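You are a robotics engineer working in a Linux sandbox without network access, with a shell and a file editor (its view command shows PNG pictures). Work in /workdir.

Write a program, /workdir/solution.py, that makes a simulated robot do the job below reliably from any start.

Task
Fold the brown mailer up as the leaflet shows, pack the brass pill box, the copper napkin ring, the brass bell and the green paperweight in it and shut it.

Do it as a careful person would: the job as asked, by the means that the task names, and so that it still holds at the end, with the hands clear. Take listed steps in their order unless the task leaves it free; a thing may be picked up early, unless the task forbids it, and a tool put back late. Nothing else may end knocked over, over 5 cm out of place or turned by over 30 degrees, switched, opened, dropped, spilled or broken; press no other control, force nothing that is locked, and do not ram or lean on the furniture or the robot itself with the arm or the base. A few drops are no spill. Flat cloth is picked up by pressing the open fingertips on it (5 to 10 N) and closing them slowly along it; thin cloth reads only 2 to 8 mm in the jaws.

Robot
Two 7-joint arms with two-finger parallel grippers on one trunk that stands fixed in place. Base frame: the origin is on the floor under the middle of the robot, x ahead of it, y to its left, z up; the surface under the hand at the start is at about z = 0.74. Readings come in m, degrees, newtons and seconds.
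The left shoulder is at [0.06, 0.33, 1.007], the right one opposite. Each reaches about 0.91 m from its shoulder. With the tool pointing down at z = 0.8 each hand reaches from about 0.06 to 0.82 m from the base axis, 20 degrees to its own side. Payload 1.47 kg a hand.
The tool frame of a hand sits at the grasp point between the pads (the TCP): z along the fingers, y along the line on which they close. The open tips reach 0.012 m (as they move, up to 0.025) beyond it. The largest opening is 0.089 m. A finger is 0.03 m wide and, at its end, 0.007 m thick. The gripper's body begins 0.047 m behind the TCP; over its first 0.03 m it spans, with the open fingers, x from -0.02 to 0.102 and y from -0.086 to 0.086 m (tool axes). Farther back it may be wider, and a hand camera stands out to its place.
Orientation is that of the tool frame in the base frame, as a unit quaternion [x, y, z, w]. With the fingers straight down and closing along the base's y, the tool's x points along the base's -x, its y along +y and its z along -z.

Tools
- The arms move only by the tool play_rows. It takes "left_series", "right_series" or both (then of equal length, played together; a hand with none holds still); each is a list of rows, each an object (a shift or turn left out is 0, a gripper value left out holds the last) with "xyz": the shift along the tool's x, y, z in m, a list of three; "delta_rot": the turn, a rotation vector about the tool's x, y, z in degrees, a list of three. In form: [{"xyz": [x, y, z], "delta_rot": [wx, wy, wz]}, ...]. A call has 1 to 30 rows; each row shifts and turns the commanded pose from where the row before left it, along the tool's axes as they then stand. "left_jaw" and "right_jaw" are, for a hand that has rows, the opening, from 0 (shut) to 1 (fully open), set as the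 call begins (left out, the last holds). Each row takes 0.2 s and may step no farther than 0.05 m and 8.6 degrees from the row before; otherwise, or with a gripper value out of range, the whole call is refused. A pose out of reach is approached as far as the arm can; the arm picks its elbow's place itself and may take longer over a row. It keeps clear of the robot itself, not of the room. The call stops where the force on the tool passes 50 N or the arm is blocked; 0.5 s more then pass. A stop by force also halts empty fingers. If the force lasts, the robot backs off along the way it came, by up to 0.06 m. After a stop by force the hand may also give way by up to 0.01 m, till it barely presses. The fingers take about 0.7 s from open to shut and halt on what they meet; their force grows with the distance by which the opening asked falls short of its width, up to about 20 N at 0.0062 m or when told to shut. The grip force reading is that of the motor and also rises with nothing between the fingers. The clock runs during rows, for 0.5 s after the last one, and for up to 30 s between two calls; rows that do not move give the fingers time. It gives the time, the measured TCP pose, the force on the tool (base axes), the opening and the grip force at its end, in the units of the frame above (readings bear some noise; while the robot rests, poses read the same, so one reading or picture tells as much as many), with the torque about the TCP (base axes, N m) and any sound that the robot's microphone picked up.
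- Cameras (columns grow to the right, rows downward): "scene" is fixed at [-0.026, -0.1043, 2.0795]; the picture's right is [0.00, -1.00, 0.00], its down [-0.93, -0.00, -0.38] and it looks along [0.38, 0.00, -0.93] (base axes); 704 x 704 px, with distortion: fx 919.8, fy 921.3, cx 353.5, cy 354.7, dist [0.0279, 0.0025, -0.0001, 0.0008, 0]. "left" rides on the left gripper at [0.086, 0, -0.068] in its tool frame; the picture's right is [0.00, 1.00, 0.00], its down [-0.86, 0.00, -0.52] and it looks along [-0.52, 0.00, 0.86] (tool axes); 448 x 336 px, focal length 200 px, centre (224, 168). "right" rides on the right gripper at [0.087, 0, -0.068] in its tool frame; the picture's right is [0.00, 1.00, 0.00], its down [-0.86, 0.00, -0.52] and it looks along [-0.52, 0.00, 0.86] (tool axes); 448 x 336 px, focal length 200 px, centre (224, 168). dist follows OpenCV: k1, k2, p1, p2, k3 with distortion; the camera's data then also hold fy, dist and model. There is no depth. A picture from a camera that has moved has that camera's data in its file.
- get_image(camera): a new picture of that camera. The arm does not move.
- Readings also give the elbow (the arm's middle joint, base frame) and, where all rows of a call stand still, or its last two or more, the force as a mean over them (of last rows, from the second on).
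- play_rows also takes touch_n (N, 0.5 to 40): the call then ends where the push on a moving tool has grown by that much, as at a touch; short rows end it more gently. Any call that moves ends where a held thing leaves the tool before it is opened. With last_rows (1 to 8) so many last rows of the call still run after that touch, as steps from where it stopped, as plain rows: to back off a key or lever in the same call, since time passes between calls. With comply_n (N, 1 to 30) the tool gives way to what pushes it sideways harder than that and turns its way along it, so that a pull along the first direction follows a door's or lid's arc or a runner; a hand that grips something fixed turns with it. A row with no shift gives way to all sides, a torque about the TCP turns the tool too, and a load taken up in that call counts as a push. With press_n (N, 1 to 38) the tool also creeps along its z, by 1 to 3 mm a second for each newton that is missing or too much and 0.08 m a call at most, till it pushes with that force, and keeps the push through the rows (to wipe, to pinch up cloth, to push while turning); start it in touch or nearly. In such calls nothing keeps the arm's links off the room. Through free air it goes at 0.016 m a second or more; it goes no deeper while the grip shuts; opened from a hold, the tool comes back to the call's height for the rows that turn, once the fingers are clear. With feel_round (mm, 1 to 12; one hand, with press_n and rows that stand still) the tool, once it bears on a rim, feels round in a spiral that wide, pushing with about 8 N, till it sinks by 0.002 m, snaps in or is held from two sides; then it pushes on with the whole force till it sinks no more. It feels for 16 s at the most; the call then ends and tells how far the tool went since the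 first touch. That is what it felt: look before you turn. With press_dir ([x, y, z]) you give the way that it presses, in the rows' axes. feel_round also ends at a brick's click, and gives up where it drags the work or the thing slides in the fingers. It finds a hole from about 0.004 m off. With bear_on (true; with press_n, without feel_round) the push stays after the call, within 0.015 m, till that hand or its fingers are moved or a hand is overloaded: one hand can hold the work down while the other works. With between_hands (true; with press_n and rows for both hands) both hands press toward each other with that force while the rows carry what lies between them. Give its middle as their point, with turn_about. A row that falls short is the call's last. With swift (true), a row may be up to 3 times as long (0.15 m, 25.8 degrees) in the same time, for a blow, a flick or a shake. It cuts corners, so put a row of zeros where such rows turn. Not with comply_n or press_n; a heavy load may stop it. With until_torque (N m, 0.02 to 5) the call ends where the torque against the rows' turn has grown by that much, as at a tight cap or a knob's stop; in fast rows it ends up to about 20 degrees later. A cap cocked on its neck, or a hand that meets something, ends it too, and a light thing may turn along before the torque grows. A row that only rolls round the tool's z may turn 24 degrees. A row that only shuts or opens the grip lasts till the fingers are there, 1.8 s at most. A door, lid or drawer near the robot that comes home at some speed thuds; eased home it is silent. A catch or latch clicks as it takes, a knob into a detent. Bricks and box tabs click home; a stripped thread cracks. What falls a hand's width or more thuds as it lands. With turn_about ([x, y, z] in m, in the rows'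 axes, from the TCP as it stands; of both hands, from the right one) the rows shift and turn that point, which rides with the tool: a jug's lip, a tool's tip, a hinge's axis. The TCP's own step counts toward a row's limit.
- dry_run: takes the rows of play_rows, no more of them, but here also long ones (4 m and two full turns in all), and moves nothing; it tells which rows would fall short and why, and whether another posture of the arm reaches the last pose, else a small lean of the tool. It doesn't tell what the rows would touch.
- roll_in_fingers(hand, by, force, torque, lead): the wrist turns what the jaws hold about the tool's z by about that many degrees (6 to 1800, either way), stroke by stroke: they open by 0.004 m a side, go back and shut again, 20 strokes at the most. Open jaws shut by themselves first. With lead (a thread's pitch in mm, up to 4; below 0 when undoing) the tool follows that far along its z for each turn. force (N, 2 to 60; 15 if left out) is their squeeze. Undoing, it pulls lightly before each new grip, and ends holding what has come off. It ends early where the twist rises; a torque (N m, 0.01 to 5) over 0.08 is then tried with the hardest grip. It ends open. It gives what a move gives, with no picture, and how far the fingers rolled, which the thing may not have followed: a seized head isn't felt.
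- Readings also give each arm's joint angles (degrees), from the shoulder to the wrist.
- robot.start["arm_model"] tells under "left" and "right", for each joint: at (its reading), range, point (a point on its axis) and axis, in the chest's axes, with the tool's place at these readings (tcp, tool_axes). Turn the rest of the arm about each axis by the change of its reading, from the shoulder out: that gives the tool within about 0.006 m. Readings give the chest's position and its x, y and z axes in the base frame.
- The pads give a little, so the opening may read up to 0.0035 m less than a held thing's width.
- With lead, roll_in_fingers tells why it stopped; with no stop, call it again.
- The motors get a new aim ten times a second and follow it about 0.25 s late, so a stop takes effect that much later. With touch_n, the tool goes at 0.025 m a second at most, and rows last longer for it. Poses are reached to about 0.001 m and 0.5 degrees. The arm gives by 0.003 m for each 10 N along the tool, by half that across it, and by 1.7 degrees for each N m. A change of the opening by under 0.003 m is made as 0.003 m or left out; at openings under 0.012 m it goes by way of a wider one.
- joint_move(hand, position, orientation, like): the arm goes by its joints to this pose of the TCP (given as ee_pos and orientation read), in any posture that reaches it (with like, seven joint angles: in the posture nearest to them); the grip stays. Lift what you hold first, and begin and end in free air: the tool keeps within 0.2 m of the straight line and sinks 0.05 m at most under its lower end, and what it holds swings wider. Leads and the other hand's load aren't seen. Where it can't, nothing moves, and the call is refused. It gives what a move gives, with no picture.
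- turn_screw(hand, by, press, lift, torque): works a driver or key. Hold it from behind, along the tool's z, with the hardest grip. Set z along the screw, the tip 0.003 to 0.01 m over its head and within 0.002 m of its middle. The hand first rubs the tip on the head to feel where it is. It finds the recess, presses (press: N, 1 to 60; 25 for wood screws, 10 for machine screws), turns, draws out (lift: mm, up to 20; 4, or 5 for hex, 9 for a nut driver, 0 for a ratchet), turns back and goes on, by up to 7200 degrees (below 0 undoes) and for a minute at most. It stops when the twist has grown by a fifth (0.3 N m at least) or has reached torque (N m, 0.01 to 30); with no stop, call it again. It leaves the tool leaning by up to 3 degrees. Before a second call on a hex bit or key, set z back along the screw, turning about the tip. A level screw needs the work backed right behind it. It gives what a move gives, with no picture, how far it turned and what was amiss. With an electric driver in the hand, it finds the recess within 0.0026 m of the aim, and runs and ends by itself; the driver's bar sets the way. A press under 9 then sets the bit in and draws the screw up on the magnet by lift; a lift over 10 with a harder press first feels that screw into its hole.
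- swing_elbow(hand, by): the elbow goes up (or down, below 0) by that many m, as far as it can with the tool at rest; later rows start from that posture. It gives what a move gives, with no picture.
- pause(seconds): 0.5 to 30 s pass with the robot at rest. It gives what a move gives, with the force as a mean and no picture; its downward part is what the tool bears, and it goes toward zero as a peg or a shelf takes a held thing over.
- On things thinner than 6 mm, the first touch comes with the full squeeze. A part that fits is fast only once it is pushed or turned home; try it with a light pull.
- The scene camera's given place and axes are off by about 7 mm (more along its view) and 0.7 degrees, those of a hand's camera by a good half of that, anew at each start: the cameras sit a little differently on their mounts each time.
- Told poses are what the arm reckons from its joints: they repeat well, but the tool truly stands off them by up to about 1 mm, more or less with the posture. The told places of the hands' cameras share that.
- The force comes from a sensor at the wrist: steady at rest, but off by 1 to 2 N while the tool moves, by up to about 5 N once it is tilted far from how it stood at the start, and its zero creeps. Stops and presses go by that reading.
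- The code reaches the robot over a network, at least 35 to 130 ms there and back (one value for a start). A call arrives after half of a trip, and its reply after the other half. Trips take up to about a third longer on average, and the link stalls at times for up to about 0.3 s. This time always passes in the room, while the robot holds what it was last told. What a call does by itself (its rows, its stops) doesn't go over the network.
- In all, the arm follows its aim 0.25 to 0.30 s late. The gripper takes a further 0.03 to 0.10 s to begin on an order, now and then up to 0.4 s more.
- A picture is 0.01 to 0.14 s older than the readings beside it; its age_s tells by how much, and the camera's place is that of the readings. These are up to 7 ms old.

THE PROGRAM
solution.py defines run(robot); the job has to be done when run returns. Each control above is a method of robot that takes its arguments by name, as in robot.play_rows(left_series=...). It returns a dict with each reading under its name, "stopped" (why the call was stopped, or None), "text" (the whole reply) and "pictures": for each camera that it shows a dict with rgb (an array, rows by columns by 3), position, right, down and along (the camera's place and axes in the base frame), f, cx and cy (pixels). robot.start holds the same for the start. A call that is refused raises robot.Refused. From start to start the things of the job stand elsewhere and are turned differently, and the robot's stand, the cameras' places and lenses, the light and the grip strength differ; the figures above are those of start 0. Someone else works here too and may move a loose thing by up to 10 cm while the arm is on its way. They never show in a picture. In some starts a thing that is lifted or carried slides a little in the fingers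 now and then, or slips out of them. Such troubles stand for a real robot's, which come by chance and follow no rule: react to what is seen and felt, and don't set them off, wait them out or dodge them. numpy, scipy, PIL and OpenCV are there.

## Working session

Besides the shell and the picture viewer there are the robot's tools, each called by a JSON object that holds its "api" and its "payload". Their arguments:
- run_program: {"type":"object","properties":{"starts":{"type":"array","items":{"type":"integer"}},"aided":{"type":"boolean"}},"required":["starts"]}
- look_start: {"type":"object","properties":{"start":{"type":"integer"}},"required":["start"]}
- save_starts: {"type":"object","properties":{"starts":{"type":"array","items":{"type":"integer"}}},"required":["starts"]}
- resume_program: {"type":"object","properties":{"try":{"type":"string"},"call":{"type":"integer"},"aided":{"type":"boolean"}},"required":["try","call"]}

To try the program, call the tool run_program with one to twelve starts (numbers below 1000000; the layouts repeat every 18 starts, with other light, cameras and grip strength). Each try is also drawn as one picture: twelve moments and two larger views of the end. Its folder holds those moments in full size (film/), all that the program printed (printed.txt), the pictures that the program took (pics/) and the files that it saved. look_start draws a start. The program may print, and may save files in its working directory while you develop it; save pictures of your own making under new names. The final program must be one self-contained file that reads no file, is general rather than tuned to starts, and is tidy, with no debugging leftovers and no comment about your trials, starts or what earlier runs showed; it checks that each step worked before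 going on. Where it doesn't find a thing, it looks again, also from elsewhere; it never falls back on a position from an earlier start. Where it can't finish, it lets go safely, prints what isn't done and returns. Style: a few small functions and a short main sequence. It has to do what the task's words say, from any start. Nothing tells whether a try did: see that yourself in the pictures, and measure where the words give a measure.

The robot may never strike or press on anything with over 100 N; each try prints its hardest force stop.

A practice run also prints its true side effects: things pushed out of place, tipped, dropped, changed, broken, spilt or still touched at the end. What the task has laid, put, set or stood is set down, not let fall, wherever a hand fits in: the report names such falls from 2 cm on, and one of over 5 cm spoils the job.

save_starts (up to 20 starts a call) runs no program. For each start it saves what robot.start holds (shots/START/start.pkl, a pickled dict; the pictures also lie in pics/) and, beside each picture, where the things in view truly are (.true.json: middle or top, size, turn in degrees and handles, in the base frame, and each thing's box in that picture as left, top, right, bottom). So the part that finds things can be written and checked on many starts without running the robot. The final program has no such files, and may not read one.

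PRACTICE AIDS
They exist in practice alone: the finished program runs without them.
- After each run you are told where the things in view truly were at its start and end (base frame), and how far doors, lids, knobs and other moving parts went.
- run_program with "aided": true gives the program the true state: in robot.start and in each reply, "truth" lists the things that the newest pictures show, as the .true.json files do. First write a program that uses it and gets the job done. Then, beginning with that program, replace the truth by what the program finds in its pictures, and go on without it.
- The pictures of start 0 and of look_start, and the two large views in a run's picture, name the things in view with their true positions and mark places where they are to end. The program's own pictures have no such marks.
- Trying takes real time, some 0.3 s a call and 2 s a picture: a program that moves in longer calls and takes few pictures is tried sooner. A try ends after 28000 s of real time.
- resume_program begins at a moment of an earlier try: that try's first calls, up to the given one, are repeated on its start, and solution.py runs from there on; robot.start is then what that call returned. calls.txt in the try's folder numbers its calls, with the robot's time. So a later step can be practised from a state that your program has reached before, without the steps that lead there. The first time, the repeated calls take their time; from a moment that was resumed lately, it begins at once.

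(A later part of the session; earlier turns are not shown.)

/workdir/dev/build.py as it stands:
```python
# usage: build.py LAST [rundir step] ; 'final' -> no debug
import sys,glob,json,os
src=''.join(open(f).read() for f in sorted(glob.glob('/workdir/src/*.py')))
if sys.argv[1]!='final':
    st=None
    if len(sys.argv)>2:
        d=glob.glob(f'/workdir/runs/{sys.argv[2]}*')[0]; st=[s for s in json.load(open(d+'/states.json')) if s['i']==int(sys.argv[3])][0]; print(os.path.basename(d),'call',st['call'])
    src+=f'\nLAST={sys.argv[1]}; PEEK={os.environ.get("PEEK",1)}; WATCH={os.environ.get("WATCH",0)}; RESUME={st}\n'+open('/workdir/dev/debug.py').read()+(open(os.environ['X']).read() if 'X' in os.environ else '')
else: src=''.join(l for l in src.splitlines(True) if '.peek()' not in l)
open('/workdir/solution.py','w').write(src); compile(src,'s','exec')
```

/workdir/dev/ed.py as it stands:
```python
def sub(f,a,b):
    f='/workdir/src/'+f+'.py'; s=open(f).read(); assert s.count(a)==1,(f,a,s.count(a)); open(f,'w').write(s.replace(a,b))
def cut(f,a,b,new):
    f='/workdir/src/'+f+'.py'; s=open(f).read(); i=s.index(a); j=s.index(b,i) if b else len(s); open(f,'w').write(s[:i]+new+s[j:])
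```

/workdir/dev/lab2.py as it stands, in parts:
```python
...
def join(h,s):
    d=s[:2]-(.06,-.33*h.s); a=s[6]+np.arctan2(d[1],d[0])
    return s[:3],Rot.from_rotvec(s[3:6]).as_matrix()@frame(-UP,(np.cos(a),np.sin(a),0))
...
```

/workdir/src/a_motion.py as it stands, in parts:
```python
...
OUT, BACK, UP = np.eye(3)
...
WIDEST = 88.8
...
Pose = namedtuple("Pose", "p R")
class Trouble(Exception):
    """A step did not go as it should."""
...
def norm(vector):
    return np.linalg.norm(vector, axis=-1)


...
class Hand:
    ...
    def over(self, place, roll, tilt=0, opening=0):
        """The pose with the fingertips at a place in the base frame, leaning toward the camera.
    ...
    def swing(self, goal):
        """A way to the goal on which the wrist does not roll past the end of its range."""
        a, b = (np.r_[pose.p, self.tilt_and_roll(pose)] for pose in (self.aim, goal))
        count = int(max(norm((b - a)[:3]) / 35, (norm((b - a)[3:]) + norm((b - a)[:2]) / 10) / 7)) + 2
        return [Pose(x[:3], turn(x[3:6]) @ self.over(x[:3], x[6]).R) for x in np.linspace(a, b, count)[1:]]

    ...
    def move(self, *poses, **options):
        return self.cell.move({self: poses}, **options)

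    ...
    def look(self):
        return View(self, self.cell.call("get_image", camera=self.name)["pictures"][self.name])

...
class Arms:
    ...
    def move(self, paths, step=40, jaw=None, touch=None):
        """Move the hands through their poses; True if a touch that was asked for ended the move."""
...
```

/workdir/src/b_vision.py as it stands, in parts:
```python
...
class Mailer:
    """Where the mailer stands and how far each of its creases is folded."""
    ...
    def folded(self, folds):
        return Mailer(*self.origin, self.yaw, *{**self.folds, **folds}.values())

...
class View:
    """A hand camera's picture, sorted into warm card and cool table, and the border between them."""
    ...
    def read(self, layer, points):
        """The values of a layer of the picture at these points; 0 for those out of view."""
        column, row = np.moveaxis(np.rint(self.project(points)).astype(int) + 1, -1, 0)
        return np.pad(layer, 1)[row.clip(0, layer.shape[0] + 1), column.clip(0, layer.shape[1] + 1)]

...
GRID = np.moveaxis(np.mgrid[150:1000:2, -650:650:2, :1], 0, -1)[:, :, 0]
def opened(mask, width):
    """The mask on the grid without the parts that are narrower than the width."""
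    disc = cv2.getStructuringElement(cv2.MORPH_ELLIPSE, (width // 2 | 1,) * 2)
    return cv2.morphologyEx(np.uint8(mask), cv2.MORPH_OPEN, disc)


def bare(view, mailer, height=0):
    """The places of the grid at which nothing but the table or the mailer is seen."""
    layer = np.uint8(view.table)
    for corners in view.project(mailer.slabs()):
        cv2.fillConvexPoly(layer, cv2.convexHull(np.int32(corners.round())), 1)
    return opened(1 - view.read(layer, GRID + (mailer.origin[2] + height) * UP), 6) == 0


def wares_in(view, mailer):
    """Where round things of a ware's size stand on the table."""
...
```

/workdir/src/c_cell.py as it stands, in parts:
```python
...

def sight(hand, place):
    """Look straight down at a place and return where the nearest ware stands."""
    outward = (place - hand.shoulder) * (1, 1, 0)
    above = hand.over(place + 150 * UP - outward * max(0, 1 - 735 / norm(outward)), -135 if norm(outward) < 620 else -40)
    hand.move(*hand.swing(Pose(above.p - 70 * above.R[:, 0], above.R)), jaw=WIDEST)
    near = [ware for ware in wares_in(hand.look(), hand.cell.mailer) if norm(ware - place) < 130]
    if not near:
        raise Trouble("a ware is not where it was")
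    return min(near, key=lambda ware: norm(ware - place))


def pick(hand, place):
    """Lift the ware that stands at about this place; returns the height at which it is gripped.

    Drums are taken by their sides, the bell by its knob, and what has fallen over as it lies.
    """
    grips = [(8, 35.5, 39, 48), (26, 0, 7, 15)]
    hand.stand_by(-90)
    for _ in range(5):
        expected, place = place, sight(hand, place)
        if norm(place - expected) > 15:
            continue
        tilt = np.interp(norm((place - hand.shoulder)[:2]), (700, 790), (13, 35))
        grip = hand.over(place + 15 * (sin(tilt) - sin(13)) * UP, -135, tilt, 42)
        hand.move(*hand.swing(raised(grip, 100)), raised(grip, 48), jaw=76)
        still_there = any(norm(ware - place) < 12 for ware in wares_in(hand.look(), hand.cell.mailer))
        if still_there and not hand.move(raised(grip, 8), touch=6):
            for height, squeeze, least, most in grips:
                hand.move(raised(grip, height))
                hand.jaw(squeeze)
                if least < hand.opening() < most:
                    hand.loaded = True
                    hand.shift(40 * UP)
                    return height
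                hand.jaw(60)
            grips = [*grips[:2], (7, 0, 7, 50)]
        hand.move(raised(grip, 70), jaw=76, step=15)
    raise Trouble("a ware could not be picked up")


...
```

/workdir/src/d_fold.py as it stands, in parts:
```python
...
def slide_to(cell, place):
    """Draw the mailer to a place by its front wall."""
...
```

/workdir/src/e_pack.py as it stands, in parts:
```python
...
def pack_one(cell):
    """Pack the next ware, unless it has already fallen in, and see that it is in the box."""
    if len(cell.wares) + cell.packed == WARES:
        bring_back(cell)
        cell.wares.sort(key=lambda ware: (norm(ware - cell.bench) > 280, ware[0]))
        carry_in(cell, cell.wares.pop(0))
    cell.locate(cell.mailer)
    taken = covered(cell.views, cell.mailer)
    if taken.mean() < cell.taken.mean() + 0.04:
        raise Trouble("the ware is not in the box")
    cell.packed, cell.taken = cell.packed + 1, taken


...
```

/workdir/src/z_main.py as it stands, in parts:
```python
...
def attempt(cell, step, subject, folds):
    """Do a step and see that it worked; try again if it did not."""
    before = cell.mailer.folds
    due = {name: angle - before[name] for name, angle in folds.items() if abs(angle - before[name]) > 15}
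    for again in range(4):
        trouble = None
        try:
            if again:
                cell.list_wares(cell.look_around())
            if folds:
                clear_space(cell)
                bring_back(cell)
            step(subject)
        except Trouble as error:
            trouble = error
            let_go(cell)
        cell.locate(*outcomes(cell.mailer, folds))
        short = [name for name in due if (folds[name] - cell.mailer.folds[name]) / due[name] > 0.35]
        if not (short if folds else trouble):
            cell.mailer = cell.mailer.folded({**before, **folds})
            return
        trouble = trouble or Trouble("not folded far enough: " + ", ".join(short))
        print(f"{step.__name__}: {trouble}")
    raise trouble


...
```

View /tmp/m.png

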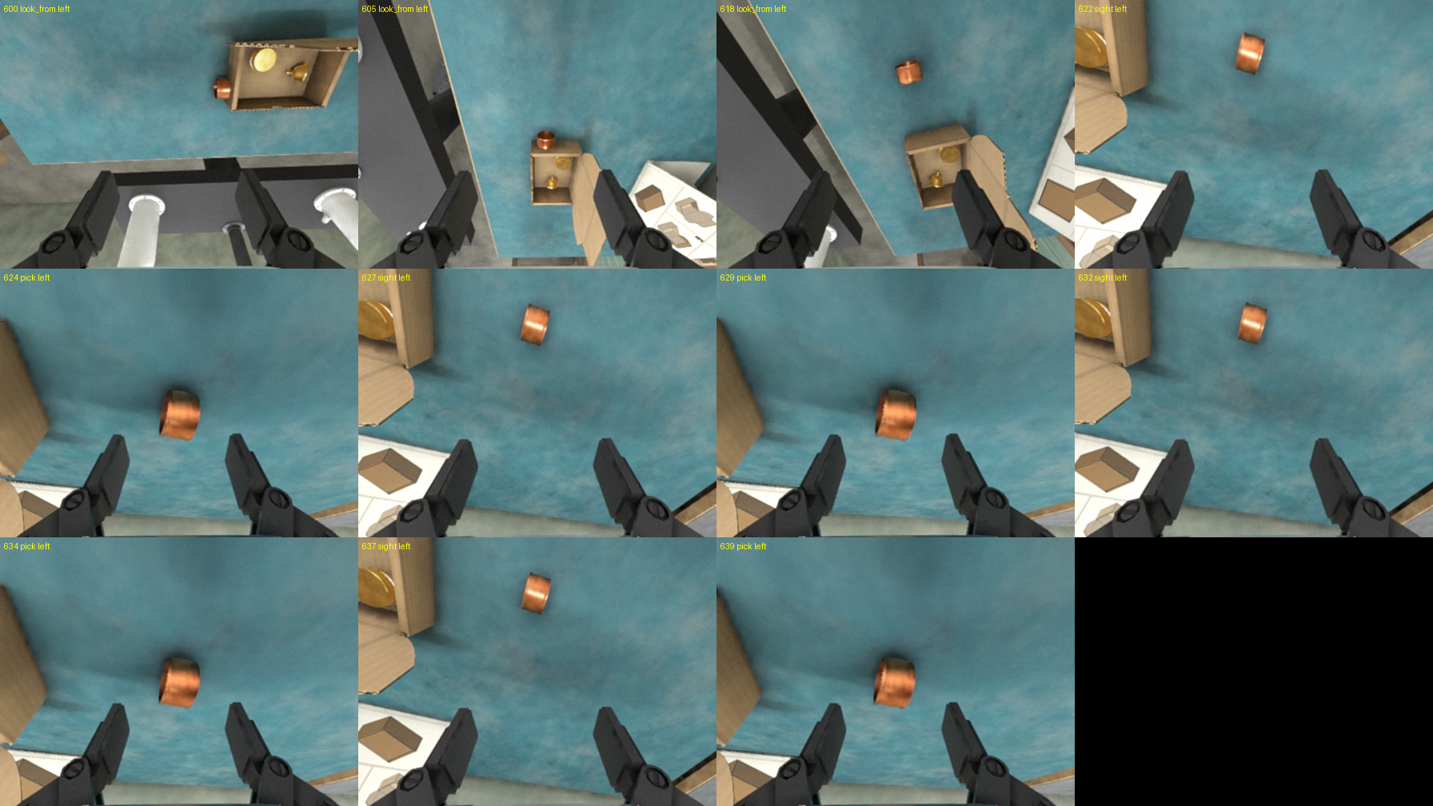

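```bash
cd /workdir; cat > dev/v7.py <<'E'
import glob,json,pickle,sys
src=''.join(open(f).read() for f in sorted(glob.glob('/workdir/src/*.py'))); exec(src)
np.set_printoptions(precision=0,suppress=True,linewidth=200)
class Hd:
    def __init__(s,m): s.mount=np.array(m)
ITEMS=['brass pill box','copper napkin ring','brass bell','green paperweight']
TN={'front':'front wall','back':'back wall','lid':'lid','tuck':'tuck flap'}
for _s in('left','right'):
    for a,b in (('front ear','front ear'),('back ear','back ear'),('wing','lid wing'),('wall','outer wall'),('top','wall top'),('inner','inner wall')): TN[f'{_s} {a}']=f'{_s} {b}'
def shots(d):
    st=json.load(open(d+'/states.json'))[-1]; H=dict(zip(('left','right'),map(Hd,st['mounts']))); T={}
    for n,name,cam,pic,tr in pickle.load(open(d+'/shots.pkl','rb')):
        for x in tr or []: T[x['name']]=x
        if cam=='scene' or 'brown mailer' not in T: continue
        c=T['brown mailer']; m=Mailer(c['centre'][0]*1000,c['centre'][1]*1000,740,c['yaw']).folded({k:T.get('brown mailer '+t,{'now':0})['now'] for k,t in TN.items()})
        yield n,name,View(H[cam],pic),m,{i:np.array(T[i]['centre'])*1000 for i in ITEMS if i in T}
def wi(view,mailer,w,a,s):
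    gaps = ndimage.label(bare(view, mailer, 11))[0]
    solid = (gaps == 0) | (np.bincount(gaps.ravel())[gaps] < 300)
    _, blobs, sizes, _ = cv2.connectedComponentsWithStats(opened(solid, w))
    return [GRID[blobs == blob].mean(0) + mailer.origin[2] * UP for blob, size in enumerate(sizes) if size[4] > a and max(size[2:4]) < s]
if __name__=='__main__':
  P=[(26,220,40),(22,200,40),(22,200,48),(18,180,40)]; tp=[0]*4; fp=[[] for p in P]
  for d in ['runs/093_start12']+sorted(glob.glob('runs/088*')):
    for n,name,v,m,T in shots(d):
        if name=='peek' or len(T)<4 or (d<'runs/09' and n>30 and name=='look_from'): continue
        for k,p in enumerate(P):
            W=wi(v,m,*p)
            if d>'runs/09' and n in(624,634): print(n,p,[w-T[ITEMS[1]] for w in W])
            for w in W:
                if min(norm((w-t)[:2]) for t in T.values())<30: tp[k]+=1
                else: fp[k].append((d[-4:],n,w[:2].round().tolist()))
  for k,p in enumerate(P): print(p,tp[k],len(fp[k]),fp[k][:14])
E
python3 dev/v7.py
```

```text
624 (26, 220, 40) [array([ 15.,   7., -22.])]
624 (22, 200, 40) [array([ 15.,   7., -22.])]
624 (22, 200, 48) [array([ 15.,   7., -22.])]
624 (18, 180, 40) [array([ 15.,   7., -22.])]
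634 (26, 220, 40) [array([ 17.,   7., -22.])]
634 (22, 200, 40) [array([ 17.,   7., -22.])]
634 (22, 200, 48) [array([ 17.,   7., -22.])]
634 (18, 180, 40) [array([ 17.,   7., -22.])]
(26, 220, 40) 371 4 [('rt14', 322, [530.0, -630.0]), ('rt14', 327, [531.0, -630.0]), ('art8', 363, [406.0, -625.0]), ('art8', 392, [568.0, -626.0])]
(22, 200, 40) 369 10 [('rt12', 458, [573.0, -38.0]), ('rt12', 511, [572.0, -28.0]), ('rt12', 512, [573.0, -37.0]), ('rt12', 560, [572.0, -30.0]), ('rt12', 600, [571.0, -25.0]), ('rt12', 601, [573.0, -39.0]), ('rt14', 322, [530.0, -630.0]), ('rt14', 327, [531.0, -630.0]), ('art8', 363, [406.0, -625.0]), ('art8', 392, [568.0, -626.0])]
(22, 200, 48) 388 10 [('rt12', 458, [573.0, -38.0]), ('rt12', 511, [572.0, -28.0]), ('rt12', 512, [573.0, -37.0]), ('rt12', 560, [572.0, -30.0]), ('rt12', 600, [571.0, -25.0]), ('rt12', 601, [573.0, -39.0]), ('rt14', 322, [530.0, -630.0]), ('rt14', 327, [531.0, -630.0]), ('art8', 363, [406.0, -625.0]), ('art8', 392, [568.0, -626.0])]
(18, 180, 40) 363 11 [('rt12', 354, [579.0, -31.0]), ('rt12', 457, [571.0, -19.0]), ('rt12', 458, [572.0, -28.0]), ('rt12', 511, [571.0, -20.0]), ('rt12', 559, [572.0, -28.0]), ('rt12', 600, [571.0, -24.0]), ('rt12', 601, [572.0, -30.0]), ('rt14', 322, [530.0, -630.0]), ('rt14', 327, [531.0, -629.0]), ('art8', 363, [406.0, -625.0]), ('art8', 392, [568.0, -626.0])]
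```

```bash
cd /workdir; PYTHONPATH=dev python3 - <<'E'
from ed import *
sub('c_cell',"any(norm(ware - place) < 12 for","any(norm(ware - place) < 22 for")
sub('c_cell',"(26, 0, 7, 15)]","(26, 0, 7, 48)]")
cut('c_cell',"def sight","def pick",'''def sight(hand, place):
    """Look straight down at a place, if need be from higher up, and return where the nearest ware stands."""
    outward = (place - hand.shoulder) * (1, 1, 0)
    within_reach = place - outward * max(0, 1 - 735 / norm(outward))
    for height in 150, 240:
        above = hand.over(within_reach + height * UP, -135 if norm(outward) < 620 else -40)
        hand.move(*hand.swing(Pose(above.p - 70 * above.R[:, 0], above.R)), jaw=WIDEST)
        near = [ware for ware in wares_in(hand.look(), hand.cell.mailer) if norm(ware - place) < 130]
        if near:
            return min(near, key=lambda ware: norm(ware - place))
    raise Trouble("a ware is not where it was")


''')
sub('e_pack',"""        raise Trouble("the ware is not in the box")""","""        slide_to(cell, cell.bench + (0, -90 if cell.mailer.origin[1] > 0 else 90, 0))
        raise Trouble("the ware is not in the box")""")
sub('e_pack',"""    \"\"\"Pack the next ware, unless it has already fallen in, and see that it is in the box.\"\"\"""","""    \"\"\"Pack the next ware and see that it is in the box; if it is lost, move the box, which may hide it.\"\"\"""")
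sub('z_main',"for again in range(4):","for again in range(6):")
E
PEEK=0 python3 dev/build.py 19
```

```text
(no output)
```

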